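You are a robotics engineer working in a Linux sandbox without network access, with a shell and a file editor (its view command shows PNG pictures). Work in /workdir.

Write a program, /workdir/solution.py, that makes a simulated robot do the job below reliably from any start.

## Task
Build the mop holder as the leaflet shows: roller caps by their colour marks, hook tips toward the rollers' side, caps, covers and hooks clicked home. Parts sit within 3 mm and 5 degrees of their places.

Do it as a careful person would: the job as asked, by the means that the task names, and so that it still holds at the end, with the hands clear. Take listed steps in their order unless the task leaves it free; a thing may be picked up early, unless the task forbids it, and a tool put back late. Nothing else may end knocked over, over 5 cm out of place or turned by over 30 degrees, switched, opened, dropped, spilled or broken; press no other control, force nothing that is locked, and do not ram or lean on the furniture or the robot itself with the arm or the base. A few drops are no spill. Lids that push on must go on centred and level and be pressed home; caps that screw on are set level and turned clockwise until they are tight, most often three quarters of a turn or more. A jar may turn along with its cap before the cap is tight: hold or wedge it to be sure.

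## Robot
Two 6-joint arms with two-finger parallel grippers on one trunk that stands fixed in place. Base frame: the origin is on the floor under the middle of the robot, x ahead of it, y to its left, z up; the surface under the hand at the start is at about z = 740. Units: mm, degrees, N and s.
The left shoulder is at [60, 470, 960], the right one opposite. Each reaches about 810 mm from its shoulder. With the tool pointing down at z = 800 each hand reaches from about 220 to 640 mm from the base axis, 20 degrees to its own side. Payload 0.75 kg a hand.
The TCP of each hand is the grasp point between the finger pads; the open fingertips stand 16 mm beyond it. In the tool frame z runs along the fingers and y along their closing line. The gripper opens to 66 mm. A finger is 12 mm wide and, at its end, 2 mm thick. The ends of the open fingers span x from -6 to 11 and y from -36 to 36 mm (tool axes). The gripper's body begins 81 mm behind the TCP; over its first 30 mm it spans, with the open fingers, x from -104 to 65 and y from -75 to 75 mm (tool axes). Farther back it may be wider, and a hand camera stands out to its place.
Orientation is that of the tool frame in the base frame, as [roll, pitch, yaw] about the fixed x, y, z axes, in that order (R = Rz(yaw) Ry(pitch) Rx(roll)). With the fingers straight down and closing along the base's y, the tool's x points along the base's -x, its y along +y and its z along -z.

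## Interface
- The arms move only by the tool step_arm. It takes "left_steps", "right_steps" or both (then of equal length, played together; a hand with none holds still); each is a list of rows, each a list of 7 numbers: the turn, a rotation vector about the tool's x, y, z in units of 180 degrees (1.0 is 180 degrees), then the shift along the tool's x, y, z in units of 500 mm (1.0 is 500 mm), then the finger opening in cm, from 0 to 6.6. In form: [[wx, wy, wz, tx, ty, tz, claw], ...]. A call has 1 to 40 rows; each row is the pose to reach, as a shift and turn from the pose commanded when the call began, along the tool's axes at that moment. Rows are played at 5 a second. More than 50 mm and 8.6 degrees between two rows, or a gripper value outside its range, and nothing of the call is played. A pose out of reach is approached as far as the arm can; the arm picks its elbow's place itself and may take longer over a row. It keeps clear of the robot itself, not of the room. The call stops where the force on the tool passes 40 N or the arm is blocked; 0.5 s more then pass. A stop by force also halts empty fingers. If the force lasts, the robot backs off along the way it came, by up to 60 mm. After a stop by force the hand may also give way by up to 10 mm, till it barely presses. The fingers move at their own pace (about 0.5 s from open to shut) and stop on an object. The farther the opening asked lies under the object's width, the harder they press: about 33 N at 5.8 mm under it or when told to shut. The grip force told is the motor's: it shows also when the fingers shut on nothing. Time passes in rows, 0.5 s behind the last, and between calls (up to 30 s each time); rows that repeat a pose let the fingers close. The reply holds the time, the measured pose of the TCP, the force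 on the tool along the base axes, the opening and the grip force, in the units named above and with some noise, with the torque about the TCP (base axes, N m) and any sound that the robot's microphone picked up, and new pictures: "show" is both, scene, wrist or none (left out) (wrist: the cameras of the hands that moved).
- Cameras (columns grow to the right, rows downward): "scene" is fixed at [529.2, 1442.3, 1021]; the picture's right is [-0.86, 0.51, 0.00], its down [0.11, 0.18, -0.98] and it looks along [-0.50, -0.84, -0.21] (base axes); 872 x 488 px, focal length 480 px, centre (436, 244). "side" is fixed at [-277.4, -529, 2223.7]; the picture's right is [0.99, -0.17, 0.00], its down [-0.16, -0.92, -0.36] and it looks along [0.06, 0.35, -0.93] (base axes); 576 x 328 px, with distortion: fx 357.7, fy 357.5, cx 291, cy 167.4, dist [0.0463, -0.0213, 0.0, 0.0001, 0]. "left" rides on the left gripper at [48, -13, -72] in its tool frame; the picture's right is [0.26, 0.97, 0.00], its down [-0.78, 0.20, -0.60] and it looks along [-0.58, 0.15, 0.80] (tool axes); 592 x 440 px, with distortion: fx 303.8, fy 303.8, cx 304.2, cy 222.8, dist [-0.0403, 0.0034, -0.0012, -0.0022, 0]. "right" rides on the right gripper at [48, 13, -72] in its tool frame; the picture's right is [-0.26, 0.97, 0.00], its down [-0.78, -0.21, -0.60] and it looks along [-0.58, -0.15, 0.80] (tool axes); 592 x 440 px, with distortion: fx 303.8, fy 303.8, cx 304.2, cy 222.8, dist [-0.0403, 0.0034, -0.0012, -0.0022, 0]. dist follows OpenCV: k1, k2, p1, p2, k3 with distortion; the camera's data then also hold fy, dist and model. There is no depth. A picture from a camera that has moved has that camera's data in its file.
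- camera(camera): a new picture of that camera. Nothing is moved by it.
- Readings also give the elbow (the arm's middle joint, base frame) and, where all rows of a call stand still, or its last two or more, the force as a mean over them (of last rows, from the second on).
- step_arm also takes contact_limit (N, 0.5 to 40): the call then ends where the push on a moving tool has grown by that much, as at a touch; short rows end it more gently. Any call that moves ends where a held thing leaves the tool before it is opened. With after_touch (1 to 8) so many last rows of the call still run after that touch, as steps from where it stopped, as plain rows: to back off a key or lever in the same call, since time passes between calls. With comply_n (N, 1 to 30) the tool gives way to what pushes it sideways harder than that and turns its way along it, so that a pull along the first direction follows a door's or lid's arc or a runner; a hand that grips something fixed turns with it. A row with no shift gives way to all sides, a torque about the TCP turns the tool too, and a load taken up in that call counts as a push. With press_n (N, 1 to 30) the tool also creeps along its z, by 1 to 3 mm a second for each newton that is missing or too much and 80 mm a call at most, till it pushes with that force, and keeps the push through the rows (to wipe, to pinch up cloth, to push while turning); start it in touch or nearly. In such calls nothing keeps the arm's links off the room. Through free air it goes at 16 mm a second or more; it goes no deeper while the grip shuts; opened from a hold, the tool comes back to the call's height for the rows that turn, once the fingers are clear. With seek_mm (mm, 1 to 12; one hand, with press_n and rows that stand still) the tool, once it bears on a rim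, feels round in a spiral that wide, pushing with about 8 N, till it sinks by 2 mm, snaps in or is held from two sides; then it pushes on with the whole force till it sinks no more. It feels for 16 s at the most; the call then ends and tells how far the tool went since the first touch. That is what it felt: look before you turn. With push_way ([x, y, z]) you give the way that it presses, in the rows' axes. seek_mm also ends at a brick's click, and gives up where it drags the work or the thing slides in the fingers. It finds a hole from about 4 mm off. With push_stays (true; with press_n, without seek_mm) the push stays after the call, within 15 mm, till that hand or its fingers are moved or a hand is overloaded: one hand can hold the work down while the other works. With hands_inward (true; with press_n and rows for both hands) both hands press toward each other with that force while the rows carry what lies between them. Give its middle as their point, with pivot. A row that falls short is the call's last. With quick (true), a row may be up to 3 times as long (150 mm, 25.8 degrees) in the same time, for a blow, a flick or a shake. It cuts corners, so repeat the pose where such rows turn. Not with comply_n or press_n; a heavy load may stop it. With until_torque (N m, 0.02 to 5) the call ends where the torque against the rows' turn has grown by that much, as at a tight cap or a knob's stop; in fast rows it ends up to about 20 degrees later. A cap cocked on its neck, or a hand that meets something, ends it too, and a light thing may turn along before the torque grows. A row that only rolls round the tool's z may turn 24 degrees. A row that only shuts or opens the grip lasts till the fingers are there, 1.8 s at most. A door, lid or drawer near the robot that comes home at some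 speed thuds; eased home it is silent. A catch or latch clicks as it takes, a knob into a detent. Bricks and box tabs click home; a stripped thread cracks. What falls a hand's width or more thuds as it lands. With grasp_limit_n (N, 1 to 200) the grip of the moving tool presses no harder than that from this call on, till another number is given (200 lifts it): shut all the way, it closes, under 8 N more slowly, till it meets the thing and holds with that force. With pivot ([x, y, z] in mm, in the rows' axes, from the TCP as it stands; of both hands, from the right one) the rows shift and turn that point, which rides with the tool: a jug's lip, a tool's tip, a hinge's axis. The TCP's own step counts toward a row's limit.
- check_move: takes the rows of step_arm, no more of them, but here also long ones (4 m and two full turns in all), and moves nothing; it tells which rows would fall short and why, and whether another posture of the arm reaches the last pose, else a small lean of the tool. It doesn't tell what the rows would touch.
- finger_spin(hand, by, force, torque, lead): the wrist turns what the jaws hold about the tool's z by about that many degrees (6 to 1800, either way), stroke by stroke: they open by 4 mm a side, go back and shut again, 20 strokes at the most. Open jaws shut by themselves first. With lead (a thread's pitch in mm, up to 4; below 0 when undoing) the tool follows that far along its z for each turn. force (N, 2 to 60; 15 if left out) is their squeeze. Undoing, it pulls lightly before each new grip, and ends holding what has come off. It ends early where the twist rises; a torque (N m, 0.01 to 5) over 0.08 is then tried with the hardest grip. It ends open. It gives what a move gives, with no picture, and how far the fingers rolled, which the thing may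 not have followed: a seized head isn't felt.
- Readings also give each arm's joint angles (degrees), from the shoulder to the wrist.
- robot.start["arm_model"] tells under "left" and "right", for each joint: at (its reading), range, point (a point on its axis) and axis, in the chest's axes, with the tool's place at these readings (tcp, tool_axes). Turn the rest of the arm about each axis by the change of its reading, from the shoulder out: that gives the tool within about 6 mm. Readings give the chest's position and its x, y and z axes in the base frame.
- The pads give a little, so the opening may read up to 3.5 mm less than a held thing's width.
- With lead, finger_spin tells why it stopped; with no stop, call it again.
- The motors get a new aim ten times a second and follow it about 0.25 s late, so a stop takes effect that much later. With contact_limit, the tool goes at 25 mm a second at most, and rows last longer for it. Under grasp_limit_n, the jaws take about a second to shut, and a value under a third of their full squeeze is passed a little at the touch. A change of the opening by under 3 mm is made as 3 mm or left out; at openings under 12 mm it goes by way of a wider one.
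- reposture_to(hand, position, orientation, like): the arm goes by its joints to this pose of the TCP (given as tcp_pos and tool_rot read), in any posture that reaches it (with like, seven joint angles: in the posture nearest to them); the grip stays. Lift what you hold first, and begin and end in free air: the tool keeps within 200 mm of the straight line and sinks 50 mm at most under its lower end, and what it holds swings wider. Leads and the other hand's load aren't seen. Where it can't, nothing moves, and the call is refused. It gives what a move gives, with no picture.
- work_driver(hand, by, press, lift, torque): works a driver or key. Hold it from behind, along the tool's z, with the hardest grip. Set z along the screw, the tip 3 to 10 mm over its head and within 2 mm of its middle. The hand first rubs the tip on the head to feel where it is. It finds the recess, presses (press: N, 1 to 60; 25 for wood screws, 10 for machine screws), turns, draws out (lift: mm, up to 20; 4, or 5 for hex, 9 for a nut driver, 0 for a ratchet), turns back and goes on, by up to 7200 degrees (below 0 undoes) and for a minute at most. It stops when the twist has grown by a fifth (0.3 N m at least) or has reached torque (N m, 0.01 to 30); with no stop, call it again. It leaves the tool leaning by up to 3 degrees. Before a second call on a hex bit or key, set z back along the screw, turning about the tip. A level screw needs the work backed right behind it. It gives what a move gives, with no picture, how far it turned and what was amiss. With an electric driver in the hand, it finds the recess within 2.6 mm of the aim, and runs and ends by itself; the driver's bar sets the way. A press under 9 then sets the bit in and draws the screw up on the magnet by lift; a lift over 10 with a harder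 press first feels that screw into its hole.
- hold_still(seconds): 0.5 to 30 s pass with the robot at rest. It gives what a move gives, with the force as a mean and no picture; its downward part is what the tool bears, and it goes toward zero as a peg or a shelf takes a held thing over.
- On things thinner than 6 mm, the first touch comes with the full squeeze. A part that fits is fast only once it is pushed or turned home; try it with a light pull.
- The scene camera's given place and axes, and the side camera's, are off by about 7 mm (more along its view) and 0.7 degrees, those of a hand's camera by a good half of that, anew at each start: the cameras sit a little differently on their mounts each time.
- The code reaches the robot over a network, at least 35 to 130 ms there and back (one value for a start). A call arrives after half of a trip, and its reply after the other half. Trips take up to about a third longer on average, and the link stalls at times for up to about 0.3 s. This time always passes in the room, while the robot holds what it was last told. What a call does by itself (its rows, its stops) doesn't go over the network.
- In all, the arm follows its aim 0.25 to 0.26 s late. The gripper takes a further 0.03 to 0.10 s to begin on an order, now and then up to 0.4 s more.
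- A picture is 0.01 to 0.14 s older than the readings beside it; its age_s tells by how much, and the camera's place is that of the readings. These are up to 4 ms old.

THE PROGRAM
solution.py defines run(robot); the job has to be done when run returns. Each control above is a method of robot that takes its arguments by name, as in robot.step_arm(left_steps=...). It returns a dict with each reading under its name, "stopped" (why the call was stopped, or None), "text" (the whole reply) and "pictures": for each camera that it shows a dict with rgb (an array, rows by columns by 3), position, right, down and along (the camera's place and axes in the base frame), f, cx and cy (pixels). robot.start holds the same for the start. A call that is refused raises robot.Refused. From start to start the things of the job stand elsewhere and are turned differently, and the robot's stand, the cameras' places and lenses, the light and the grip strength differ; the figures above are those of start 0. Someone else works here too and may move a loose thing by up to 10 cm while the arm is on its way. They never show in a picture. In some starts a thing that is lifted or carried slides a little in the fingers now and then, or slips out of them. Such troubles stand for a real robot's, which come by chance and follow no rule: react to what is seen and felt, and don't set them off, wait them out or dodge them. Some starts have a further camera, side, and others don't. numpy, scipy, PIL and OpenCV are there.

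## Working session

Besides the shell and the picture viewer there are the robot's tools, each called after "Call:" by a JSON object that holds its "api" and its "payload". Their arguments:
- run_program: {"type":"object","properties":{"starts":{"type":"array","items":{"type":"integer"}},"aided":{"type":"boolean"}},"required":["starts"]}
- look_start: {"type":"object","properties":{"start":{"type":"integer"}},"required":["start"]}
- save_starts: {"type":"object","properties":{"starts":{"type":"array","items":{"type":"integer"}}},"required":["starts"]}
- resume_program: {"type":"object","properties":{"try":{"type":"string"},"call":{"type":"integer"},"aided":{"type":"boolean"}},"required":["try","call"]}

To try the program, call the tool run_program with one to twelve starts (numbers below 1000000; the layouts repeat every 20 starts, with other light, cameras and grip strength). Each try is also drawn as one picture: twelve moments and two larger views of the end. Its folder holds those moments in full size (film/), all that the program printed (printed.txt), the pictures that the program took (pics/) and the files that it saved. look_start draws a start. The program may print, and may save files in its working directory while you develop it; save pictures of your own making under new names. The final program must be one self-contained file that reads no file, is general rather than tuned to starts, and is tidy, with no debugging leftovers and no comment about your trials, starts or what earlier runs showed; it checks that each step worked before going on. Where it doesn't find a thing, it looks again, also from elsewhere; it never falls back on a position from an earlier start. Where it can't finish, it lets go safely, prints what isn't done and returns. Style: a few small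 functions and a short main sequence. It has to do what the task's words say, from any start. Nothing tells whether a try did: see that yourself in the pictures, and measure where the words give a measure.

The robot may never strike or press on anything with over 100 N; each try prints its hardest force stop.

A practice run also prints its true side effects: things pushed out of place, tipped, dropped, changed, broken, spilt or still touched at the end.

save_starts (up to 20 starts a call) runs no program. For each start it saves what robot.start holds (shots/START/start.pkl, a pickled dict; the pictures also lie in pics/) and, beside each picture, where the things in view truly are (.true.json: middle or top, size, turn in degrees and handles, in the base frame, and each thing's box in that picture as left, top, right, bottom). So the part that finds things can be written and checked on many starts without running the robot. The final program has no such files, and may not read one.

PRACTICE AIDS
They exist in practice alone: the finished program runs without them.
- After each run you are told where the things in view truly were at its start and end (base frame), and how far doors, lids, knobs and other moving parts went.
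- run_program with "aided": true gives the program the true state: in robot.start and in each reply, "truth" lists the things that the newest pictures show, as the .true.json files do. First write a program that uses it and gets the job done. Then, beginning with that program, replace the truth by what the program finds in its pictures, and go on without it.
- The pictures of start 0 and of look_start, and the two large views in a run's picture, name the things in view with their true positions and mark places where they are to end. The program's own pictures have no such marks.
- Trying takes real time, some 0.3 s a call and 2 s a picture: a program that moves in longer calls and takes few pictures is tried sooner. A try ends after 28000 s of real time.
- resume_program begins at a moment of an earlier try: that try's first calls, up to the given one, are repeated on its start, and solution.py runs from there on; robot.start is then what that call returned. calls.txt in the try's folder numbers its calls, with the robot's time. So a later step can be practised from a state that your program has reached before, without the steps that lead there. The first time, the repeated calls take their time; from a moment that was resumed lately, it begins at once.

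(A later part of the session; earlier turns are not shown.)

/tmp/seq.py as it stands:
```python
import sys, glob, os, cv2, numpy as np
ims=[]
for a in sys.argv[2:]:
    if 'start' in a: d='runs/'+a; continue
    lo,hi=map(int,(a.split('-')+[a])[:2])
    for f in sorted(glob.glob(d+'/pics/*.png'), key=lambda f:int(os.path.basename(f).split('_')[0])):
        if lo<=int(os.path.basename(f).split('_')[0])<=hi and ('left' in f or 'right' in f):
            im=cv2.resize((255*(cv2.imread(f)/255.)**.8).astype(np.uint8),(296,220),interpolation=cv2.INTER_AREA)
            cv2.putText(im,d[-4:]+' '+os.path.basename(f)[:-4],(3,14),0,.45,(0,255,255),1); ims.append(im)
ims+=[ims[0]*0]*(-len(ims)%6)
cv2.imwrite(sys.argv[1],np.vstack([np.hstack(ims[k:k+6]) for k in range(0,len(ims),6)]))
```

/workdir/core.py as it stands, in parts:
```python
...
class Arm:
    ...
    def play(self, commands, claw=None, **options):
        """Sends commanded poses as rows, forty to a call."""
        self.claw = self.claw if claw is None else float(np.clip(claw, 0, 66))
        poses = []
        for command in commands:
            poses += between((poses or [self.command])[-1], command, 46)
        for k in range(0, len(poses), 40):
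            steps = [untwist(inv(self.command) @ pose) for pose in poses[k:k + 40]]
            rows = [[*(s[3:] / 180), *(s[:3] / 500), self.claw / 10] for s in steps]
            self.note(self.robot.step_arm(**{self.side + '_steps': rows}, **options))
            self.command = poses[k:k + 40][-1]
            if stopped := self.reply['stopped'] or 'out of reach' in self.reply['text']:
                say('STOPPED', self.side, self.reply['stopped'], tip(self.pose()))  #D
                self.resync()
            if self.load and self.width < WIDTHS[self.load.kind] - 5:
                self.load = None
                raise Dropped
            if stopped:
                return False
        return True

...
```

```bash
cd /workdir && sed -n 520,1010p solution.py
```

```text
        middle = inverse(self.side, self.command)
        angles = np.linspace(0, 2.5 * np.pi, 16)
        turns = [(0, 0, 0, np.cos(a) / np.sin(np.radians(middle[4])), np.sin(a), 0) for a in angles] + [np.zeros(6)] * 2
        self.play([forward(self.side, middle + degrees * np.array(t)) for t in turns])

    def push(self, goal, force, rows=4):
        """Commands a pose and, beyond it, the give of each joint under a downward force at the fingertips."""
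        q = self.joints(goal)
        arm = goal[:3, :3] @ TIP
        jac = jacobian(self.side, q)
        torque = -force * (np.degrees(jac[2]) + np.cross(jac[3:].T, arm)[:, 2]) / 1000
        rising, falling = dead_band(q)
        lag = (rising + falling) / 2 + (rising - falling) / 2 * np.clip(torque * 3, -1, 1)
        start, end = inverse(self.side, self.command), q - lag - self.bias + torque / STIFFNESS
        return self.play([forward(self.side, start + (end - start) * min(k / rows, 1)) for k in range(1, rows + 2)])

    def grip(self, opening):
        self.play([self.command] * 2, opening)
        return self.width

    def look(self):
        return self.view(self.robot.camera(camera=self.side)['pictures'][self.side])

    def view(self, picture):
        view = View(picture)
        view.q, view.arm, view.opening = self.q, self, self.width
        view.hidden = view.cover(inv(self.mount), fingers(self.width) + fingers(self.width, KNUCKLE), 4)
        for side in np.s_[:, :100], np.s_[:, -100:]:  # the gripper's body fills the lower corners
            view.hidden[side] = np.maximum.accumulate(view.hidden[side])
        if self.load:
            self.see_load(view)
            view.hidden |= view.cover(inv(self.mount) @ self.load.pose, HULLS[self.load.kind], 4)
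        return view

    def see_load(self, view):
        """Finds how the held part sits in the fingers: near where it was, slid down, or a hook another way round."""
        held, shape = self.load.pose, HULLS[self.load.kind]
        down = -self.pose()[2, :3] * (1, 0, 1)
        guesses = [shift(*down * mm) @ held for mm in (0, 2.5, 5, 7.5)]
        guesses += [held @ turn(2, angle) for angle in (90, 180, 270) if self.load.kind == 'hook']
        fits = [view.fit(inv(self.mount) @ guess, shape, axes_cov(guess, 1.2, .4, .6, .3, .4, .3), (6, 4, 3, 2), step=3)
                for guess in guesses]
        fit = max(fits, key=lambda fit: fit.share + .15 * (fit is fits[0]))
        if fit.share > .6:
            self.load.pose = self.mount @ fit.pose

    def sight(self, point, distance, yaw, lean):
        """A pose from which the camera sees a point; it leans further, or turns, only as far as the reach demands."""
        for yaw, lean in product(yaw + np.linspace(0, wrap(self.heading(point) - yaw), 4), range(lean, 60, 5)):
            hand = hand_at((0, 0, 0), yaw, lean)
            hand = shift(*(point - apply(hand @ self.mount, (0, -.22 * distance, distance)))) @ hand
            if self.room(hand) > 4:
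                return hand

    def heading(self, point):
        x, y = point[:2] - SHOULDERS[self.side][:2]
        return np.degrees(np.arctan2(y, x))

    def find_mount(self, view):
        """Finds the camera's place on the hand from the outline of the open fingertips."""
        hand = inv(self.mount)
        far = np.ones(view.hidden.shape, np.uint8)
        for pixel in view.project(apply(hand, [(PAD_X, y * view.opening / 2, TIP_Z) for y in (-1, 1)])):
            cv2.circle(far, tuple(pixel.astype(int)), 120, 0, -1)
        fit = view.fit(hand, fingers(view.opening), spread(5, 5, 5, .15, .15, .15),
                       (36, 36, 28, 20, 14, 9, 6, 4, 3, 2), far > 0, 3)
        if fit.share > .75:
            self.mount = inv(fit.pose)
        return fit.share > .75


class Tracker:
    """What is known of the plate's place and, from every sight of it, of both arms' errors."""

    def __init__(self, robot):
        self.arms = [Arm(robot, side) for side in SHOULDERS]
        self.state = np.r_[np.zeros(2 * len(Arm.ERRORS)), 480, 0, -90]  # the first look goes straight ahead
        self.cov = spread(*Arm.ERRORS, *Arm.ERRORS, 50, 50, 10)
        self.placed = []

    def plate(self, state=None):
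        x, y, yaw = (self.state if state is None else state)[-3:]
        return flat(x, y, PLATE_TOP, yaw)

    def errors_of(self, arm, state):
        return np.split(state[:-3], 2)[self.arms.index(arm)]

    def doubt_plate(self, mm):
        self.cov[-3:, -3:] += spread(mm, mm, mm / 4)

    def fit_plate(self, view, state, cov, reaches):
        def expected(s):
            return inv(view.arm.pose(view.q, self.errors_of(view.arm, s)) @ view.arm.mount) @ self.plate(s)
        pose = expected(state)
        jac = np.array([untwist(inv(pose) @ expected(state + .01 * unit)) / .01 for unit in np.eye(len(state))]).T
        doubt = jac @ cov @ jac.T + spread(.3, .3, .3, .08, .08, .08)
        fit = view.fit(pose, PLATE + self.placed, doubt, reaches)
        gain = cov @ jac.T @ inv(doubt)
        fit.state = state + gain @ untwist(inv(pose) @ fit.pose)
        fit.cov = cov - gain @ (doubt - inv(inv(doubt) + fit.info / 2)) @ gain.T
        return fit

    def see_plate(self, view):
        """Fits the plate where it is thought to be, or else nearby or where its colour marks suggest."""
        fit = self.fit_plate(view, self.state, self.cov, (8, 5, 3, 2, 2))
        if fit.share < .85:
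            cov = self.cov + spread(*np.zeros(len(self.state) - 3), 12, 12, 3)
            lengthwise = [self.state[-3:] + np.r_[mm * self.plate()[:2, 0], 0] for mm in (0, -12, 12)]
            other = max((self.fit_plate(view, np.r_[self.state[:-3], place], cov, (24, 16, 10, 6, 4, 3, 2))
                         for place in [*lengthwise, *plate_guesses(view)]), key=Fit.merit)
            fit = other if other.merit() > 1.2 * fit.merit() else fit
        if fit.share < .6 or fit.hits < 60:
            return None
        self.state, self.cov = fit.state, (fit.cov + fit.cov.T) / 2
        for arm in self.arms:
            arm.errors = self.errors_of(arm, self.state)
        return view.camera() @ fit.pose


def plate_guesses(view):
    """Places of the plate (x, y, yaw) that agree with two of its colour marks."""
    masks = colours(view.tint - view.arm.cast)
    marks = [(np.array(MARKS[colour]), middle) for colour in MARKS
             for middle, length, width, _ in view.patches(masks[colour] & ~view.hidden, PLATE_TOP)
             if 24 < length < 48 and 3 < width < 14]
    for (a, p), (b, q) in combinations(marks, 2):
        if .8 * norm(b - a) < norm(q - p) < 1.2 * norm(b - a):
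            yaw = np.degrees(np.arctan2(*(q - p)[::-1]))
            yield [*((p + q) / 2 - turn(2, yaw)[:2, :2] @ (a + b) / 2), yaw]


# ---------------------------------------------------------------- finding loose parts

CORNER, CELLS = np.array([160, -740]), (620, 1440)
GRID = np.stack(np.meshgrid(*map(np.arange, CELLS), indexing='ij'), -1) + CORNER
SIGHT = 754.0
YAWS = dict(hook=range(0, 360, 15), level=range(0, 180, 15))
LYING = {kind: [shift(0, 0, WIDTHS[kind] / 2) @ turn(1, 90)] for kind in ('roller', 'hook', *MARKS)}
LYING['hook'] += [LYING['hook'][0] @ turn(2, angle) for angle in (90, 180, 270)]


def paint(image, points, value, corner=CORNER):
    """Fills the convex hull of table points in a map of one pixel a millimetre."""
    hull = cv2.convexHull(np.round((points[:, :2] - corner)[:, ::-1] * 8).astype(np.int32))
    return cv2.fillConvexPoly(image, hull, value, shift=3)


def upright(pose):
    return pose[2, 2] > .9


def inverted(pose):
    return pose[2, 2] < -.9


def square(size):
    return np.ones((size, size), np.uint8)


def disc(size):
    return cv2.getStructuringElement(cv2.MORPH_ELLIPSE, (size, size))


class Plan:
    """A picture laid flat on the table, one pixel a millimetre, with a mask for each look."""

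    def __init__(self, view, fallen=()):
        self.view, self.camera, self.fallen = view, view.camera(), fallen
        uv = view.project(apply(inv(self.camera), np.dstack([GRID, np.full(CELLS, SIGHT)])[::4, ::4] + [1.5, 1.5, 0]))
        uv = cv2.resize(uv.astype(np.float32), CELLS[::-1])
        self.seen = cv2.remap(np.uint8(~view.hidden), uv, None, cv2.INTER_NEAREST) > 0
        self.seen &= norm(GRID - self.camera[:2, 3], axis=2) < max(1.5 * (self.camera[2, 3] - SIGHT), 190)
        rgb = cv2.remap(view.smooth, uv, None, cv2.INTER_LINEAR) + 8
        tint = np.log(rgb[..., ::2] / rgb[..., 1:2]) - view.arm.cast
        self.masks, cool, grey = colours(tint), cv2.blur(tint[..., 1] - tint[..., 0], (3, 3)), rgb.mean(2) * self.seen
        light = cv2.morphologyEx(rgb.mean(2), cv2.MORPH_OPEN, square(13)) * self.seen
        light = cv2.morphologyEx(light, cv2.MORPH_CLOSE, square(41))
        halfway = np.clip(cv2.morphologyEx(cool, cv2.MORPH_OPEN, square(41)) / 2 + .09, -.08, .2)
        shade = grey / (light + 1)
        self.masks['slate'] = (cool - halfway > (shade - .6) / 2.5) & (shade < .8) & (cool < .45) & (tint[..., 0] > -.2)
        grey = cv2.morphologyEx(grey, cv2.MORPH_CLOSE, disc(9)) + 300 * ~self.seen
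        self.masks['chrome'] = (grey > 1.15 * cv2.morphologyEx(grey, cv2.MORPH_OPEN, disc(33))) & (abs(cool) < .14)

    def shadow(self, points):
        """Where points show in the plan."""
        eye = self.camera[:3, 3]
        return eye + (points - eye) * (SIGHT - eye[2]) / np.minimum(points[:, 2:] - eye[2], -1)

    def draw(self, image, pose, shape, value, corner=CORNER):
        for _, points in shape:
            paint(image, self.shadow(apply(pose, points)), value, corner)
        return image

    def shows(self, part):
        """Whether a part is in view with a margin all round."""
        area = cv2.dilate(self.draw(np.zeros(CELLS, np.uint8), part.pose, HULLS[part.kind], 1), disc(7)) > 0
        return area.any() and self.seen[area].mean() > .97

    def match(self, mask, cell, kind, floor):
        """The resting poses of a kind that best cover the mask near a cell."""
        patch = cv2.getRectSubPix(mask, (141, 141), tuple(map(float, cell[::-1])))
        middle = GRID[cell]
        for rest in [np.eye(4)] + LYING.get(kind, []) * (kind in ('hook', *self.fallen)):
            scored = []
            for yaw in YAWS.get(kind, [0] if upright(rest) else YAWS['level']):
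                pose = flat(*middle, floor, yaw) @ rest
                pose = shift(*middle - self.shadow(apply(pose, [(0, 0, 8)]))[0, :2], 0) @ pose
                template = self.draw(np.zeros((121, 121), np.float32), pose, SHAPES[kind], 1, middle - 60)
                _, score, _, at = cv2.minMaxLoc(cv2.matchTemplate(patch, template, cv2.TM_CCORR))
                scored.append((score, shift(at[1] - 10, at[0] - 10, 0) @ pose))
            yield from (pose for _, pose in sorted(scored, key=lambda pair: -pair[0])[:5 if upright(rest) else 2])

    def trace(self, mask, kind, pose):
        """Fits a part's outline from a rough pose, and scores how well it covers the mask."""
        cov = axes_cov(pose, 2, 2, 1, .3, .3, 8 * (kind in YAWS or not upright(pose)) + .1)
        fit = self.view.fit(inv(self.camera) @ pose, SHAPES[kind], cov, (4, 3, 2, 2), step=2)
        part = Part(kind, self.camera @ fit.pose)
        inside = mask[self.draw(np.zeros(CELLS, np.uint8), part.pose, SHAPES[kind], 1) > 0]
        part.fit, part.fill, part.score = fit, inside.mean(), inside.sum() * (.5 + fit.share)
        part.score *= 1 + .1 * upright(pose)
        return part

    def convinces(self, part, look, floor):
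        """Whether a part meets its edges, fills its outline and stands out; one fallen on the plate may lie askew."""
        if floor == PLATE_TOP:
            return part.kind in self.fallen and part.fill > .6
        area = self.draw(np.zeros(CELLS, np.uint8), part.pose, SHAPES[part.kind], 1)
        ring = cv2.dilate(area, disc(17)) > cv2.dilate(area, disc(7))
        spill = (self.masks[look] * self.seen + .5 * ~self.seen)[ring].mean()
        return part.fit.share > .5 and part.fit.share + part.fill - spill > 1.27

    def hollow(self, part):
        """Whether a standing cap shows its dark hole, and so is on its head."""
        rings = self.view.project(apply(inv(self.camera) @ part.pose, lathe(0, 0, (2, CAP_TOP), (7.5, CAP_TOP))))
        light = cv2.remap(self.view.smooth, np.float32(rings).reshape(2, -1, 2), None, cv2.INTER_LINEAR).max(2)
        return np.median(light[0]) < .75 * np.median(light[1]) and self.shows(part)

    def blobs(self, look, kinds, floor):
        """What the blobs of one look turn out to be: parts of the given kinds, or strays."""
        mask = self.seen * (np.clip(3 * cv2.blur(np.float32(self.masks[look]), (5, 5)), 0, 1) * 2 - 1)
        left = np.float32(self.masks[look] & self.seen)
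        for _ in range(30):
            fill = cv2.blur(cv2.blur(left, (11, 11)), (7, 7)) * (floor > 0)
            cell = np.unravel_index(fill.argmax(), CELLS)
            if fill[cell] < .7:
                return
            cv2.circle(left, tuple(map(int, cell[::-1])), 12, 0, -1)
            part = max((self.trace(mask, kind, pose) for kind in kinds
                        for pose in self.match(mask, cell, kind, floor[cell])), key=lambda part: part.score)
            if self.convinces(part, look, floor[cell]):
                self.draw(left, part.pose, SHAPES[part.kind], 0)
                self.draw(mask, part.pose, SHAPES[part.kind], -1)
                yield part
            elif look != 'chrome' and fill[cell] > .85:
                yield Part('stray', shift(*GRID[cell], floor[cell]))

    def parts(self, floor, kinds):
        """The parts of these kinds, and the strays, that rest where the floor's height is known."""
        looks = {kind: SHAPES[kind][0][0] for kind in kinds}
        things = [thing for look in dict.fromkeys(looks.values())
                  for thing in self.blobs(look, [kind for kind in looks if looks[kind] == look], floor)]
        found = [thing for thing in things if thing.kind != 'stray']
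        for part in found:
            if part.kind in MARKS and upright(part.pose) and self.hollow(part):
                part.pose = part.pose @ shift(0, 0, CAP_TOP) @ turn(1, 180)
        return found + [thing for thing in things if all(norm(thing.middle() - part.middle()) > 18 for part in found)]


def find_tray(plan):
    """The pose of the khaki tray in a plan."""
    mask = cv2.morphologyEx(np.uint8(plan.masks['khaki'] & plan.seen), cv2.MORPH_OPEN, disc(5))
    for contour in cv2.findContours(mask, cv2.RETR_EXTERNAL, cv2.CHAIN_APPROX_SIMPLE)[0]:
        middle, size, angle = cv2.minAreaRect(np.float32(contour[:, 0, ::-1] + CORNER))
        if abs(max(size) - 300) < 25 and abs(min(size) - 168) < 20:
            return flat(*middle, TABLE, (angle + 90 * (size[0] < size[1]) + 90) % 180 - 90)


# ---------------------------------------------------------------- the bench

LEVELS = np.array([741, 745, 749, 753, 757, 762, 769, 777, 786, 793, 800])
SLAB = block(0, 0, (450, 90, 0))
STAND_X = 178  # the front of the robot's stand
CLEAR = 806  # a height over the tallest part


@lru_cache
def hand_points(opening):
    """Points on the underside of the fingers and of the gripper's body, in the tool's frame."""
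    t = np.array([0, .1, .2, .35, .5, .7, 1])[:, None, None]
    finger = (FINGER[:4] * (1 - t) + FINGER[4:] * t).reshape(-1, 3)
    finger = np.vstack([finger, (finger[::2] + finger[1::2]) / 2]) + [0, opening / 2, 0]
    body = [(x, y, -77) for x in np.linspace(-104, 65, 12) for y in np.linspace(-75, 75, 11)]
    return np.vstack([finger, finger * [1, -1, 1], body])


def lead(arm, goal, claw=None):
    """Takes the hand and its load to a pose, above all that stands on the table."""
    start = arm.pose()
    if norm(untwist(inv(start) @ goal)) < 25:
        return arm.glide(goal, 6, claw)
    points = np.vstack([hand_points(arm.claw), *([arm.load.points()] if arm.load else [])])
    way = [above(pose, max(CLEAR - apply(pose, points)[:, 2].min(), 0)) for pose in arm.arc(start, goal)]
    if tip(way[0])[2] > tip(start)[2] + 3:
        arm.glide(way[0], 14)
    arm.go(way[1:] + way[-1:] + between(way[-1], goal, 10), claw)


def park(arm):
    lead(arm, hand_at((330, 400 * arm.sign, 900), 0))


class Terrain:
    """For several heights, how far each cell of the table is from anything that reaches higher."""

    def __init__(self, heights):
        self.gaps = np.array([cv2.distanceTransform(np.uint8(heights < z), cv2.DIST_L2, 3) for z in LEVELS])

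    def crowding(self, points, margin=4):
        """By how much, in all, points come nearer than margin to things."""
        i, j = np.clip(np.round(points[:, :2] - CORNER).astype(int), 0, np.array(CELLS) - 1).T
        level = np.searchsorted(LEVELS, points[:, 2]) - 1
        return np.maximum(margin - self.gaps[level, i, j] * (level >= 0), 0).sum()

    def splits(self, hand, opening):
        """Whether something, such as a tray's wall, stands between the fingertips."""
        return self.crowding(apply(hand, TIP + np.linspace((0, -opening / 2, 0), (0, opening / 2, 0), 15)), .5) > 0


class Bench(Tracker):
    """The trays, the loose parts and the seats that are still empty."""

    def __init__(self, robot):
        super().__init__(robot)
        self.trays, self.loose, self.empty = {}, [], list(SEATS)
        self.misses, self.fallen, self.tour = [], set(), cycle(TOUR)

    def clicks(self):
        return sum(arm.clicks for arm in self.arms)

    def floor(self, near=35, far=110, aside=150):
        """A map of the height at which parts rest in and round the trays; the plate counts once a part has fallen."""
        heights = np.zeros(CELLS, np.float32)
        outline = block((far - near) / 2, 0, (300 + near + far, 168 + 2 * aside, 0))
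        paint(heights, np.vstack([apply(tray, outline) for tray in self.trays.values()]), TABLE)
        for tray in self.trays.values():
            paint(heights, apply(tray, block(0, 0, (298, 166, 0))), TRAY_FLOOR)
        return paint(heights, apply(self.plate(), SLAB), PLATE_TOP * bool(self.fallen))

    def terrain(self, without=None):
        heights = np.full(CELLS, TABLE, np.float32)
        for tray in self.trays.values():
            paint(heights, apply(tray, block(0, 0, (300, 168, 0))), PLATE_TOP)
            paint(heights, apply(tray, block(0, 0, (290, 158, 0))), TRAY_FLOOR)
        solids = moved(self.plate(), [(None, SLAB)] + PLATE + self.placed)
        solids += [solid for part in self.loose if part is not without for solid in moved(part.pose, HULLS[part.kind])]
        for _, points in sorted(solids, key=lambda solid: solid[1][:, 2].max()):
            paint(heights, points, points[:, 2].max())
        return Terrain(heights + 100 * (GRID[..., 0] < STAND_X))

    def travel(self, arm, goal, claw=None):
        """Gets the other hand out of the way unless it grips, then leads this one to a pose."""
        for other in self.arms:
            if other is not arm and other.claw and tip(other.pose())[1] * other.sign < 300:
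                park(other)
        lead(arm, goal, claw)

    def look_at(self, arm, point, distance, yaw, lean):
        goal = arm.sight(point, distance, yaw, lean)
        if goal is not None:
            self.travel(arm, goal, None if arm.load else 66)
        return arm.look()

    def find_plate(self, arm):
        """Looks for the plate from above, first where it was."""
        self.doubt_plate(5)
        for (x, y), distance in zip(((0, 40), (0, 0), (80, 60), (-60, 60), (40, -90)), (270, 350, 350, 350, 380)):
            point = self.plate()[:3, 3] + (x, y * arm.sign, 0)
            if self.see_plate(self.look_at(arm, point, distance, arm.heading(point) / 2, -10)) is not None:
                return
        raise Stuck('the plate was not found')

    def check_plate(self, arm):
        """Looks where the plate has got to after it was touched."""
        self.doubt_plate(2)
        if self.see_plate(arm.look()) is None:
            self.find_plate(arm)

    def notice(self, view):
        """Replaces what was known of the loose parts within a view by what it shows beside the mounted ones."""
        lookalikes = [(look, points) for look, points in PLATE + self.placed if look != 'black']
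        view.hidden |= view.cover(inv(view.camera()) @ self.plate(), lookalikes, 4)
        plan = Plan(view, self.fallen)
        found = plan.parts(self.floor(), [seat.kind for seat in self.empty])
        self.loose = [part for part in self.loose if not plan.shows(part)]
        for new in found:
            new.sure = new.kind != 'stray' and plan.shows(new)
            same = [part for part in self.loose if norm(new.middle() - part.middle()) < 15 and part not in found]
            if new.sure or not any(part.sure for part in same):
                self.loose = [part for part in self.loose if part not in same] + [new]


# ---------------------------------------------------------------- planning

SPARE = 8


def twins(kind, pose):
    """The poses that a part's symmetry makes equal to this one."""
    return [pose @ turn(2, angle) for angle in range(0, 360, dict(hook=360, level=180).get(kind, 15))]


def grips(kind, leans):
    """Poses of the hand on a part, in the part's frame."""
    return [hand_at((0, 0, MIDDLES[kind]), yaw, lean) @ shift(0, 0, 3.5)
            for yaw in range(0, 360, 90 if kind == 'hook' else 360) for lean in leans]


def effort(arm, terrain, hand, opening):
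    """How awkward a pose of the opened hand is; infinite where it is out of reach."""
    if abs(hand[2, 1]) > .2 or not -.7 < hand[2, 0] < .52 or hand[2, 2] > 0:
        return np.inf
    q = arm.joints(hand)
    room = min((q - LOWEST).min(), (HIGHEST - q).min())
    if room < 3 or apply(hand, (0, 0, -200))[0] < 215:
        return np.inf
    cramped = max(15 - room, 0) / 2 + 3 * max(STAND_X + 35 - apply(hand, (-104, 0, -96))[0], 0)
    return (terrain.crowding(apply(hand, hand_points(opening))) + cramped + max(75 - q[2], 0) ** 2 / 40
            + abs(q[5] - q[3]) / 30 + 6 * hand[2, 0] ** 2)


class Move:
    """One carry: its effort, the arm, the part, the grip on it, and the part's pose before and after."""

    def __init__(self, cost=np.inf, arm=None, part=None, grip=None, start=None, end=None):
        self.cost, self.arm, self.part, self.grip, self.start, self.end = cost, arm, part, grip, start, end
        self.final = False


def cheapest(moves):
    return min([Move(), *moves], key=lambda move: move.cost)


def carries(bench, terrain, part, ends, leans=range(-10, 35, 5)):
    """The ways to carry a part to one of the given poses; ends maps a grip to poses and their further effort."""
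    opening, starts = WIDTHS[part.kind] + SPARE, twins(part.kind, part.pose)
    for arm, grip in product(bench.arms, grips(part.kind, leans)):
        costs = [effort(arm, terrain, pose @ grip, opening) + 25 * terrain.splits(pose @ grip, opening)
                 for pose in starts]
        cost, start = min(costs), starts[np.argmin(costs)]
        cost += 30 * sum(norm(untwist(inv(miss) @ start @ grip)) < 12 for miss in bench.misses)
        if part.kind == 'hook' and upright(part.pose):  # it shows best from aslant, its tip along the closing line
            cost += 15 * abs(grip[0, 1]) + max(10 - lean_of(start @ grip), 0)
        if cost < np.inf:
            for end, further in ends(grip):
                yield Move(cost + further + effort(arm, terrain, end @ grip, opening), arm, part, grip, start, end)


def direct(bench, terrain, part, seat):
    ends = [(pose, 0) for pose in twins(part.kind, bench.plate() @ seat.pose)]
    move = cheapest(carries(bench, terrain, part, lambda grip: ends))
    move.final = True
    return move


def free_spot(bench, terrain, distance, radius):
    """The best place on the table or in a tray with nothing within radius; distance rates the cells."""
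    floor = bench.floor(4, -4, -4)
    gap = np.where(floor == TABLE, terrain.gaps[0], terrain.gaps[1] * (floor == TRAY_FLOOR))
    cramped = 2 * np.maximum(radius - gap, 0) ** 2 + 8 * np.maximum(STAND_X + 105 - GRID[..., 0], 0) + 1e4 * (gap == 0)
    cell = np.unravel_index(np.argmin(distance + cramped), CELLS)
    return *GRID[cell], floor[cell]


def home_spot(bench, terrain, sign):
    """A roomy place within easy reach of the arm on one side."""
    return free_spot(bench, terrain, norm(GRID - (430, 330 * sign), axis=2), 45)


def grounded(kind, pose):
    """A pose raised or lowered till the part just touches the level of its origin."""
    return above(pose, pose[2, 3] - Part(kind, pose).points()[:, 2].min())


def tilted(kind, pose, grip, angle):
    """A resting pose tipped about the closing line of a grip, on its lowest edge."""
    axis = (pose @ grip)[:3, 1]
    return grounded(kind, frame(twist(np.r_[0, 0, 0, axis * angle])[:3, :3] @ pose[:3, :3], pose[:3, 3]))


def stopovers(bench, terrain, kind, spots, seat):
    """The upright poses of a part at the given spots, each with the effort of going on from there to its seat."""
```

```bash
cd /workdir && sed -n 1010,1514p solution.py
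```

```text
    """The upright poses of a part at the given spots, each with the effort of going on from there to its seat."""
    stops = [flat(*spot, yaw) for spot in spots for yaw in YAWS.get(kind, [0])[::2]]
    efforts = [20 + min(direct(bench, terrain, Part(kind, stop), seat).cost, 60) for stop in stops]
    return [(twin, further) for stop, further in zip(stops, efforts) for twin in twins(kind, stop)]


def stand_up(bench, terrain, part, spots, seat):
    """The carry that tips a lying part onto its foot, or else lays it down turned so that it can be tipped."""
    kind, stops = part.kind, stopovers(bench, terrain, part.kind, spots, seat)

    def tipped(grip):
        return [(tilted(kind, stop, grip, -angle * np.sign(grip[2, 0])), further + abs(angle) / 3)
                for stop, further in stops for angle in (18, 26)]
    lying = grounded(kind, frame(part.pose[:3, :3]))
    turned = [(flat(*spots[-1], yaw) @ lying, 150 + abs(wrap(yaw + np.degrees(np.arctan2(*lying[1::-1, 2])))) / 10)
              for yaw in range(0, 360, 30)]
    return cheapest([*carries(bench, terrain, part, tipped, (-56, -48, 60, 68)),
                     *carries(bench, terrain, part, lambda grip: turned, (-100, -90, -80, 80, 90, 100))])


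def strokes(kind, spot):
    """A cap's poses as it is turned over at a spot: almost on its side, on its side, and almost upright."""
    return [grounded(kind, spot @ shift(x, 0, 0) @ turn(1, angle)) for x, angle in ((0, 108), (-4, 90), (-4, 18))]


def lay_down(bench, terrain, part, arm):
    """The carry that tips a cap from its head onto its side, or else takes it as it is to a roomy place."""
    kind, home, (regrip,) = part.kind, home_spot(bench, terrain, arm.sign), grips(part.kind, [60])
    ways = [strokes(kind, flat(*home, yaw)) for yaw in range(0, 360, 15)]
    tipped = [(way[0], 40 + effort(arm, terrain, way[1] @ regrip, WIDTHS[kind] + SPARE)) for way in ways]
    as_it_is = [(grounded(kind, flat(*home, yaw) @ turn(1, 180)), 150) for yaw in range(0, 360, 30)]
    moves = [*carries(bench, terrain, part, lambda grip: tipped, [150]),
             *carries(bench, terrain, part, lambda grip: as_it_is, (160, 170, 180, 190))]
    return cheapest(move for move in moves if move.arm is arm)


def on_plate(part):
    return part.points()[:, 2].min() > PLATE_TOP - 3


def plan_move(bench, part, seat):
    """The next carry that brings a part nearer to its seat: there, to the other hand, or onto its foot.

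    A part that has fallen on the plate may lie askew, so it is first set down to settle.
    """
    terrain = bench.terrain(part)
    if inverted(part.pose):
        return cheapest(lay_down(bench, terrain, part, arm) for arm in bench.arms)
    move = direct(bench, terrain, part, seat) if upright(part.pose) else Move()
    move.cost += 100 * on_plate(part)
    if move.cost < 22:
        return move
    reach = [norm(GRID - shoulder[:2], axis=2) for shoulder in SHOULDERS.values()]
    shared = free_spot(bench, terrain, np.maximum(*reach), 36 if part.kind == 'hook' else 28)
    if not upright(part.pose):
        return stand_up(bench, terrain, part, [shared, home_spot(bench, terrain, np.sign(part.pose[1, 3]))], seat)
    stops = [(stop, further) for stop, further in stopovers(bench, terrain, part.kind, [shared], seat) if further < 80]
    return cheapest([move, *carries(bench, terrain, part, lambda grip: stops)])


# ---------------------------------------------------------------- handling

def last_look(bench, move):
    """Looks at the part from close by; returns it and the hand's pose on it, if it still lies as planned."""
    arm, hand = move.arm, move.start @ move.grip
    bench.loose.remove(move.part)
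    bench.notice(bench.look_at(arm, move.part.middle(), 150, heading_of(hand), min(round(lean_of(hand)), 20)))
    for part in bench.loose:
        for pose in twins(part.kind, part.pose) if part.kind == move.part.kind else ():
            change = untwist(inv(pose) @ move.start)
            if norm(change[:3]) < 10 and norm(change[3:]) < 12:
                return part, pose @ move.grip
    return None, hand


def close_on(arm, kind, goal):
    """Lowers the open fingers round a part and shuts them, higher up if a tray's rim is in their way."""
    for lift in (0, 4, 7):
        if arm.glide(above(goal, lift + 1), 6):
            arm.settle(above(goal, lift), 1, 1.2, 2)
        miss = tip(arm.pose()) - tip(goal)
        if norm(miss[:2]) < 4 and miss[2] < lift + 4.6:
            excess = arm.grip(0) + 1 - WIDTHS[kind]
            if not 2.2 <= excess < 6:
                return abs(excess) < 2.2
            arm.grip(WIDTHS[kind] + SPARE)
        elif kind != 'hook' or miss[2] > 11:  # better tried from another side
            break
    return False


def grasp(bench, move, goal):
    """Grips the part with the hand at this pose; tells whether the hand now holds it."""
    arm, kind, ready = move.arm, move.part.kind, above(goal @ shift(0, 0, -22), 8)
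    bench.travel(arm, ready, WIDTHS[kind] + SPARE)
    arm.settle(ready, 1.2, 6, 2)
    if close_on(arm, kind, goal):
        arm.load = Part(kind, twist(untwist(inv(arm.pose()) @ goal) * [1, 0, 1, 0, 1, 0]) @ inv(move.grip))
        return True
    let_go(arm, WIDTHS[kind] + SPARE)
    bench.notice(arm.look())
    return False


def pick(bench, move):
    """Grips the part where a last look shows it; tells whether the hand now holds it."""
    part, goal = last_look(bench, move)
    if part and grasp(bench, move, goal):
        bench.loose.remove(part)
        return True
    bench.misses.append(goal)
    return False


def let_go(arm, opening):
    """Opens the fingers a little, draws the hand back and opens it wide."""
    arm.load = None
    arm.grip(opening)
    arm.glide(above(arm.pose() @ shift(0, 0, -24), 26), 8)
    arm.grip(66)


def lower(arm, point, aim, depth=0):
    """Lowers a point of the hand toward the aim till it bears on something; returns the height that is left.

    Just over a rim that stands depth above the aim, it waits till the point is well centred.
    """
    ahead = waits = 0
    miss = apply(arm.pose(), point) - aim
    while ahead < (3.5 if miss[2] < depth + 3 else 12) and miss[2] > -6 and arm.reply[arm.side + '_force'][2] < 26:
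        gap = miss[2] - depth
        wait = depth and .2 < gap < 2.5 and norm(miss[:2]) > .4 and waits < 6
        drop = 0 if wait else np.clip(min(abs(gap) - 1.5, miss[2]), 1.3, 5)
        arm.inch(point, np.r_[np.clip(-miss[:2], -2.5, 2.5), -drop])
        before, miss = miss[2], apply(arm.pose(), point) - aim
        sunk, waits = before - miss[2], waits + wait
        ahead = np.clip(ahead + drop - sunk, 0, 1 if 0 < drop < 2 * sunk else 99)
    return miss[2]


def press(arm, forces):
    """Pushes down harder and harder where the hand is, till something clicks or gives way."""
    clicks, start = arm.clicks, arm.pose()
    for force in forces:
        sunk = tip(start)[2] - tip(arm.pose())[2]
        if arm.clicks > clicks or sunk > 2.5 or not arm.push(above(start, -sunk), force):
            break
    arm.push(arm.pose(), 0)


def set_down(bench, arm, end, last_try=False):
    """Stands the held part at a free place, or elsewhere if it meets something there."""
    part = Part(arm.load.kind, end)
    if not last_try and any(norm(other.points() - part.middle(), axis=1).min() < 20 for other in bench.loose):
        return put_away(bench, arm)
    for attempt in range(2):
        bench.travel(arm, above(end @ inv(arm.load.pose), 14))
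        if not attempt:
            arm.look()
    foot = arm.load.pose[:3, 3]
    height = lower(arm, foot, end[:3, 3])
    if height > 7 and not last_try:
        bench.loose.append(Part('stray', flat(*end[:3, 3])))
        arm.glide(above(arm.pose(), 15), 6)
        return put_away(bench, arm)
    let_go(arm, WIDTHS[part.kind] + SPARE)
    if end[2, 2] > .7:
        part.pose = flat(*end[:2, 3], part.points()[:, 2].min(), yaw_of(end))
    bench.loose.append(part)
    bench.notice(arm.look())


def put_away(bench, arm):
    """Stands the held part at a free place on the arm's own side."""
    terrain, load = bench.terrain(), arm.load
    spot, rest = home_spot(bench, terrain, arm.sign), grounded(load.kind, frame((arm.pose() @ load.pose)[:3, :3]))
    end = min((flat(*spot, yaw) @ rest for yaw in range(0, 360, 15)),
              key=lambda end: effort(arm, terrain, end @ inv(load.pose), WIDTHS[load.kind] + SPARE))
    set_down(bench, arm, end, True)


def turn_over(bench, arm, end):
    """Lets the held cap tip onto its side between the fingers, grips it from the other side and stands it up."""
    kind, (grip,) = arm.load.kind, grips(arm.load.kind, [60])
    spot = frame((end @ turn(1, -108))[:3, :3], (*end[:2, 3], Part(kind, end).points()[:, 2].min()))
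    _, lying, standing = strokes(kind, spot)
    bench.fallen.add(kind)
    bench.travel(arm, above(end @ inv(arm.load.pose), 14))
    if lower(arm, arm.load.pose[:3, 3], end[:3, 3]) > 7:
        return put_away(bench, arm)
    arm.load = None
    arm.grip(WIDTHS[kind] + SPARE)
    arm.glide(above(lying @ grip, 6))
    if close_on(arm, kind, lying @ grip):
        arm.load = Part(kind, inv(grip))
        return set_down(bench, arm, standing)
    let_go(arm, WIDTHS[kind] + SPARE)
    bench.notice(arm.look())


def hover(bench, arm, local, height, claw=None):
    """Brings the hand or its load over a pose given on the plate; returns that pose as it is seen from there."""
    for attempt in range(4):
        goal = bench.plate() @ local
        bench.travel(arm, above(goal @ inv(arm.load.pose) if arm.load else goal, height), claw)
        plate = bench.see_plate(arm.look())
        seen = frame((bench.plate() @ local)[:3, :3], apply(bench.plate() if plate is None else plate, local[:3, 3]))
        if plate is None and not attempt:
            bench.find_plate(arm)
        elif norm((seen - goal)[:2, 3]) < 6:
            break
    return seen


def thread(arm, goal, depth):
    """Slides the held part onto its peg, feeling round if it meets the rim; tells whether it went on."""
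    foot, hand = arm.load.pose[:3, 3], goal @ inv(arm.load.pose)
    arm.glide(above(hand, depth + 7), 3)
    arm.settle(above(hand, depth + 6), 1.5, 3, 1, foot)
    height = lower(arm, foot, goal[:3, 3], depth)
    for degrees in (.5, .75, 1, 1.2):
        if height < .4 * depth and (depth > 6 or degrees > .75):  # height alone can't tell a low rim from the floor
            break
        arm.wiggle(degrees)
        at = apply(arm.pose(), foot)
        if at[2] - goal[2, 3] < height - 1:
            height = lower(arm, foot, np.r_[at[:2], goal[2, 3]])
    return height < .4 * depth


def insert(bench, arm, end, seat):
    """Puts the held part on its seat and pushes as hard as the grip holds; tells whether it went on."""
    local, clicks = inv(bench.plate()) @ end, arm.clicks
    for _ in range(3):
        goal = hover(bench, arm, local, seat.depth + 12)
        if abs(yaw_of(inv(arm.pose() @ arm.load.pose) @ goal)) > 45:
            break
        if thread(arm, goal, seat.depth) or arm.clicks > clicks:
            press(arm, (6, 11, 16, 20) if seat.clicks and arm.clicks == clicks else ())
            let_go(arm, WIDTHS[seat.kind] + SPARE)
            bench.check_plate(arm)
            return True
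        arm.glide(above(arm.pose(), 12), 4)
        bench.doubt_plate(2)
    return False


def press_home(bench, seat):
    """Presses a part on its seat with the fingertips, astride a hook's stem; tells whether they met the part."""
    terrain, opening = bench.terrain(), 13 * (seat.kind == 'hook')
    top = seat.pose @ shift(0, 0, 15.5)
    hands = [hand_at(top[:3, 3], yaw, lean) @ shift(-min(lean, 4), 0, 0) for lean in range(0, 35, 3)
             for yaw in ((90, 270) if opening else range(0, 360, 15))]
    arm, local = min(product(bench.arms, hands),
                     key=lambda pair: effort(pair[0], terrain, above(bench.plate() @ pair[1], 20), opening))
    goal = hover(bench, arm, local, 45, 66)
    arm.grip(opening)
    arm.glide(above(goal, 9), 6)
    height = lower(arm, TIP, tip(goal), 3)
    press(arm, (10, 16, 21, 25, 28, 45) if height > -4 else ())
    let_go(arm, opening)
    bench.check_plate(arm)
    return height > -4


# ---------------------------------------------------------------- the job

class Seat:
    """A part's place on the plate, how far it slides on, and whether it clicks home."""

    def __init__(self, kind, at, z, depth, clicks):
        self.kind, self.pose, self.depth, self.clicks = kind, shift(*at, z), depth, clicks


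SEATS = ([Seat('level', CRADLE, 0, 5, False)] + [Seat('roller', at, 0, 33, False) for at in AXLES]
         + [Seat(min(MARKS, key=lambda colour: abs(MARKS[colour][0] - at[0])), at, 24.2, 9, True) for at in AXLES]
         + [Seat('hook', at, 0, 10, True) for at in STUDS] + [Seat('cover', at, 0, 8, True) for at in BOSSES])


def calibrate(bench, arm):
    """Finds the camera's place on the hand and the plate, and learns the arm's errors from sights of it."""
    for y in (400, 300, 480, 350):
        if arm.find_mount(arm.look()):
            break
        arm.glide(hand_at((380, y * arm.sign, 950), 0))
    else:
        raise Stuck("a hand's camera could not make out its fingers")
    bench.find_plate(arm)
    for offset, distance, turned, lean in ((60, 230, 35, 0), (130, 170, -30, -10), (130, 150, 20, 10)):
        point = apply(bench.plate(), (offset * arm.sign * np.sign(bench.plate()[1, 0]), 0, 0))
        bench.see_plate(bench.look_at(arm, point, distance, arm.heading(point) + turned * arm.sign, lean))


def find_tray_of(bench, arm):
    for x, y in product((450, 380, 520), (350, 280, 420)):
        point = np.array([x, bench.plate()[1, 3] + y * arm.sign, TABLE])
        tray = find_tray(Plan(bench.look_at(arm, point, 400, -15 * arm.sign, -25)))
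        if tray is not None and tray[1, 3] * arm.sign > 0:
            bench.trays[arm.side] = tray
            return
    raise Stuck('a tray was not found')


IN_TRAY = (-70, -60), (70, -60), (70, 60), (-70, 60)
ROUND_TRAY = (-100, -190), (-100, -330), (40, -330), (40, -190), (190, -120), (190, 60), (40, 160), (-90, 160)
TOUR = [(hand, point, yaw) for yaw in (-15, -55) for points in (IN_TRAY, ROUND_TRAY)
        for hand in (0, 1) for point in points]


def survey(bench):
    """Looks for loose parts from the next place of a tour in and round both trays."""
    hand, (x, y), yaw = next(bench.tour)
    arm = bench.arms[hand]
    tray = bench.trays[arm.side]
    bench.notice(bench.look_at(arm, apply(tray, (x, y * arm.sign, 0)), 260, yaw_of(tray) + yaw * arm.sign, -20))


def hold_axle(bench, arm):
    """Grips the plate's outer axle on the arm's side; returns the hand's pose on the plate."""
    axle = apply(bench.plate(), (140 * arm.sign * np.sign(bench.plate()[1, 0]), 12, 9))
    hands = [hand_at(axle, arm.heading(axle), lean) for lean in range(10, 45, 4)]
    hold = next((hand for hand in hands if arm.room(hand) > 8), hands[-1])
    goal = hover(bench, arm, inv(bench.plate()) @ hold, 55, 40)
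    arm.glide(goal, 8)
    arm.settle(goal, 1, 2, 2)
    arm.grip(0)
    return inv(bench.plate()) @ arm.pose()


def haul(bench):
    """Draws the plate with both hands to where they reach all of it."""
    trays = list(bench.trays.values())
    middle = np.maximum(np.mean([apply(tray, (-62, 0, 0)) for tray in trays], 0), (STAND_X + 195, -np.inf, 0))
    yaw = np.degrees(np.arctan2(*(trays[0] - trays[1])[1::-1, 3]))
    for _ in range(4):
        if norm(middle[:2] - bench.state[-3:-1]) < 14 and abs((yaw - bench.state[-1] + 90) % 180 - 90) < 5:
            return
        holds = [(arm, hold_axle(bench, arm)) for arm in bench.arms]
        if all(abs(arm.width - 9.5) < 2 for arm in bench.arms):
            start = bench.state[-3:].copy()
            way = np.r_[middle[:2] - start[:2], (yaw - start[2] + 90) % 180 - 90]
            for share, (arm, hold) in product(np.linspace(0, 1, int(norm(way * [1, 1, 3]) / 22) + 2)[1:], holds):
                bench.state[-3:] = start + way * share
                arm.glide(bench.plate() @ hold)
        bench.doubt_plate(8)
        for arm in bench.arms:
            arm.grip(30)
        for arm in bench.arms:
            let_go(arm, 30)
            bench.check_plate(arm)


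def choose(bench, seat):
    """The best next carry for a seat, of a part that has fallen on the plate first; it looks round till it has one."""
    for looks in range(2 * len(TOUR)):
        moves = [plan_move(bench, part, seat) for part in bench.loose if part.kind == seat.kind]
        if moves := [move for move in moves if move.arm]:
            return min(moves, key=lambda move: move.cost - 90 * on_plate(move.part))
        if looks == len(TOUR):
            bench.fallen.add(seat.kind)
        survey(bench)
    raise Stuck('no %s was found within reach' % seat.kind)


def sightings(bench, arm, seat, lean):
    """Fits of a part on its seat as seen from two sides, each with the part's offset from the seat."""
    for turned in (0, 40):
        point = apply(bench.plate() @ seat.pose, (0, 0, 8))
        view = bench.look_at(arm, point, 130, arm.heading(point) + turned * arm.sign, lean)
        if (plate := bench.see_plate(view)) is not None:
            pose = inv(view.camera()) @ plate @ seat.pose
            fit = view.fit(pose, SHAPES[seat.kind], spread(.7, .7, 1.5, 4, 4, .5), (5, 4, 3, 2), step=3)
            yield fit, untwist(inv(pose) @ fit.pose)


def seated(bench, arm, seat):
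    """Looks whether a seat holds its part."""
    return any(fit.share > .5 and fit.hits > 25 for fit, _ in sightings(bench, arm, seat, -10))


def lies_flat(bench, arm, seat):
    """Looks from aslant whether a part lies flat on the floor of its seat."""
    return any(fit.share > .8 and offset[2] < 1.1 and norm(offset[3:]) < 3.8
               for fit, offset in sightings(bench, arm, seat, 10))


def recover(bench, move, seat):
    """Looks for a part that has slipped from the fingers; tells whether it fell onto its seat."""
    arm, way = move.arm, np.linspace(tip(move.arm.pose()), move.start[:3, 3], 3)
    let_go(arm, WIDTHS[seat.kind] + SPARE)
    bench.check_plate(arm)
    if move.final and seated(bench, arm, seat):
        return True
    bench.fallen.add(seat.kind)
    for point in way:
        bench.notice(bench.look_at(arm, np.r_[point[:2], TABLE], 230, arm.heading(point), -15))
    return False


def carry(bench, move, seat):
    """Makes one carry; tells whether the seat now holds a part."""
    if not pick(bench, move):
        return False
    try:
        if inverted(move.start) and not inverted(move.end):
            turn_over(bench, move.arm, move.end)
        elif not move.final:
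            set_down(bench, move.arm, move.end)
        elif insert(bench, move.arm, move.end, seat):
            return True
        else:
            bench.fallen.add(seat.kind)
            put_away(bench, move.arm)
            return seated(bench, move.arm, seat)
    except Dropped:
        return recover(bench, move, seat)
    return False


def take_off(bench, seat):
    """Lifts a part off its seat and puts it away, to be looked at afresh."""
    for _ in range(3):
        move = direct(bench, bench.terrain(), Part(seat.kind, bench.plate() @ seat.pose), seat)
        if not move.arm:
            break
        try:
            if grasp(bench, move, hover(bench, move.arm, seat.pose @ move.grip, 45, 66)):
                return put_away(bench, move.arm)
        except Dropped:
            if not recover(bench, move, seat):
                return
        bench.misses.append(move.start @ move.grip)
    raise Stuck('a %s neither clicks home nor comes off' % seat.kind)


def click_home(bench, seat, clicks):
    """Presses a seated part till it is heard to click; tells False if it is no longer on its seat.

    A hook that withstands a firm press is not forced but taken off, as it may face the wrong way.
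    """
    for presses in range(4):
        if bench.clicks() > clicks:
            return True
        if presses and seat.kind == 'hook':
            take_off(bench, seat)
            return False
        if not press_home(bench, seat):
            return False
    if bench.clicks() == clicks:
        print('Not done: a %s did not click home' % seat.kind)
    return True


def secure(bench, arm, seat, clicks):
    """Tells whether a part is home: a push fit clicks, the level lies flat. If not, it looks where the part is."""
    if click_home(bench, seat, clicks) if seat.clicks else seat.kind != 'level' or lies_flat(bench, arm, seat):
        return True
    bench.fallen.add(seat.kind)
    point = (bench.plate() @ seat.pose)[:3, 3]
    bench.notice(bench.look_at(arm, point, 200, arm.heading(point), -15))
    return False


def mount(bench, seat):
    """Brings a part to its seat, by as many carries as it takes, and sees it home."""
    for _ in range(30):
        move, clicks = choose(bench, seat), bench.clicks()
        if carry(bench, move, seat) and secure(bench, move.arm, seat, clicks):
            bench.placed += moved(seat.pose, SHAPES[seat.kind])
            bench.empty.remove(seat)
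            return
    raise Stuck('no %s could be mounted' % seat.kind)


def prepare(bench):
    """Finds the plate, the trays and the loose parts, and brings the plate within reach."""
    for arm in bench.arms[::-1]:
        calibrate(bench, arm)
    for arm in bench.arms:
        find_tray_of(bench, arm)
    haul(bench)
    for _ in IN_TRAY * 2:
        survey(bench)


def withdraw(bench, arm):
    """Lets go of whatever the hand still holds and takes it clear of the work."""
    with suppress(Dropped, Stuck, arm.robot.Refused):
        if arm.load:
            put_away(bench, arm)
    if not arm.claw:
        let_go(arm, 36)
    park(arm)


def run(robot):
    bench = Bench(robot)
    try:
        prepare(bench)
        for seat in SEATS:
            mount(bench, seat)
    except (Stuck, robot.Refused) as reason:
        print('Not done, as %s: %s' % (reason, ', '.join(seat.kind for seat in bench.empty)))
    for arm in bench.arms:
        withdraw(bench, arm)
```

```bash
cd /workdir && sed -n 1,110p runs/052_start2120/calls.txt | cut -c1-60 | tr '\n' ';' | sed 's/step_arm/S/g'; ls runs/052_start2120/pics | grep png | sort -n | head -40 | tr '\n' ' '; python3 /tmp/seq.py v/a.png 052_start2120 0-110
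```

```text
1 0.8 s reposture_to;2 1.7 s reposture_to;3 1.8 s camera;4 4.3 s S;5 6.6 s S;6 6.7 s camera;7 9.0 s S;8 9.1 s camera;9 12.2 s S;10 12.3 s camera;11 15.4 s S;12 15.6 s camera;13 15.7 s camera;14 18.2 s S;15 21.7 s S;16 21.8 s camera;17 23.3 s S;18 23.4 s camera;19 26.5 s S;20 26.6 s camera;21 30.0 s S;22 30.1 s camera;23 33.4 s S;24 33.5 s camera;25 35.4 s S;26 35.5 s camera;27 37.8 s S;28 37.9 s camera;29 41.2 s S;30 41.3 s camera;31 43.2 s S;32 43.3 s camera;33 45.6 s S;34 45.7 s camera;35 47.8 s S;36 47.9 s camera;37 51.6 s S;38 51.8 s camera;39 53.9 s S;40 54.7 s S;41 55.9 s S;42 59.2 s S;43 59.3 s camera;44 61.4 s S;45 62.3 s S;46 63.2 s S;47 64.5 s S;48 65.5 s S;49 66.5 s S;50 67.6 s S;51 68.6 s S;52 69.7 s S;53 70.7 s S;54 71.8 s S;55 72.6 s S;56 73.7 s S;57 74.5 s S;58 75.6 s S;59 76.4 s S;60 77.5 s S;61 78.3 s S;62 79.4 s S;63 80.2 s S;64 81.2 s S;65 82.1 s S;66 84.3 s S;67 85.5 s S;68 86.6 s S;69 88.6 s S;70 89.9 s S;71 90.0 s camera;72 91.1 s S;73 93.2 s S;74 94.4 s S;75 94.5 s camera;76 97.8 s S;77 100.9 s S;78 101.0 s camera;79 104.7 s S;80 104.8 s camera;81 107.4 s S;82 107.5 s camera;83 110.0 s S;84 110.2 s camera;85 113.6 s S;86 113.7 s camera;87 117.0 s S;88 117.1 s camera;89 119.5 s S;90 119.6 s camera;91 122.2 s S;92 122.3 s camera;93 126.0 s S;94 126.2 s camera;95 127.5 s S;96 129.6 s S;97 131.2 s S;98 132.5 s S;99 134.1 s S;100 139.4 s S;101 139.5 s camera;102 140.4 s S;103 141.2 s S;104 142.1 s S;105 142.9 s S;106 143.8 s S;107 144.7 s S;108 145.6 s S;109 146.5 s S;110 147.7 s S;000_left.png 000_right.png 000_scene.png 000_side.png 003_right.png 007_right.png 009_right.png 012_right.png 014_right.png 015_left.png 019_left.png 022_left.png 024_left.png 027_left.png 029_left.png 032_left.png 034_left.png 037_right.png 039_right.png 041_right.png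 044_right.png 046_left.png 053_right.png 086_left.png 091_right.png 095_left.png 097_left.png 100_left.png 102_left.png 105_right.png 107_right.png 109_right.png 112_right.png 115_right.png 123_right.png 137_right.png 142_left.png 151_left.png 177_left.png 179_left.png 
```

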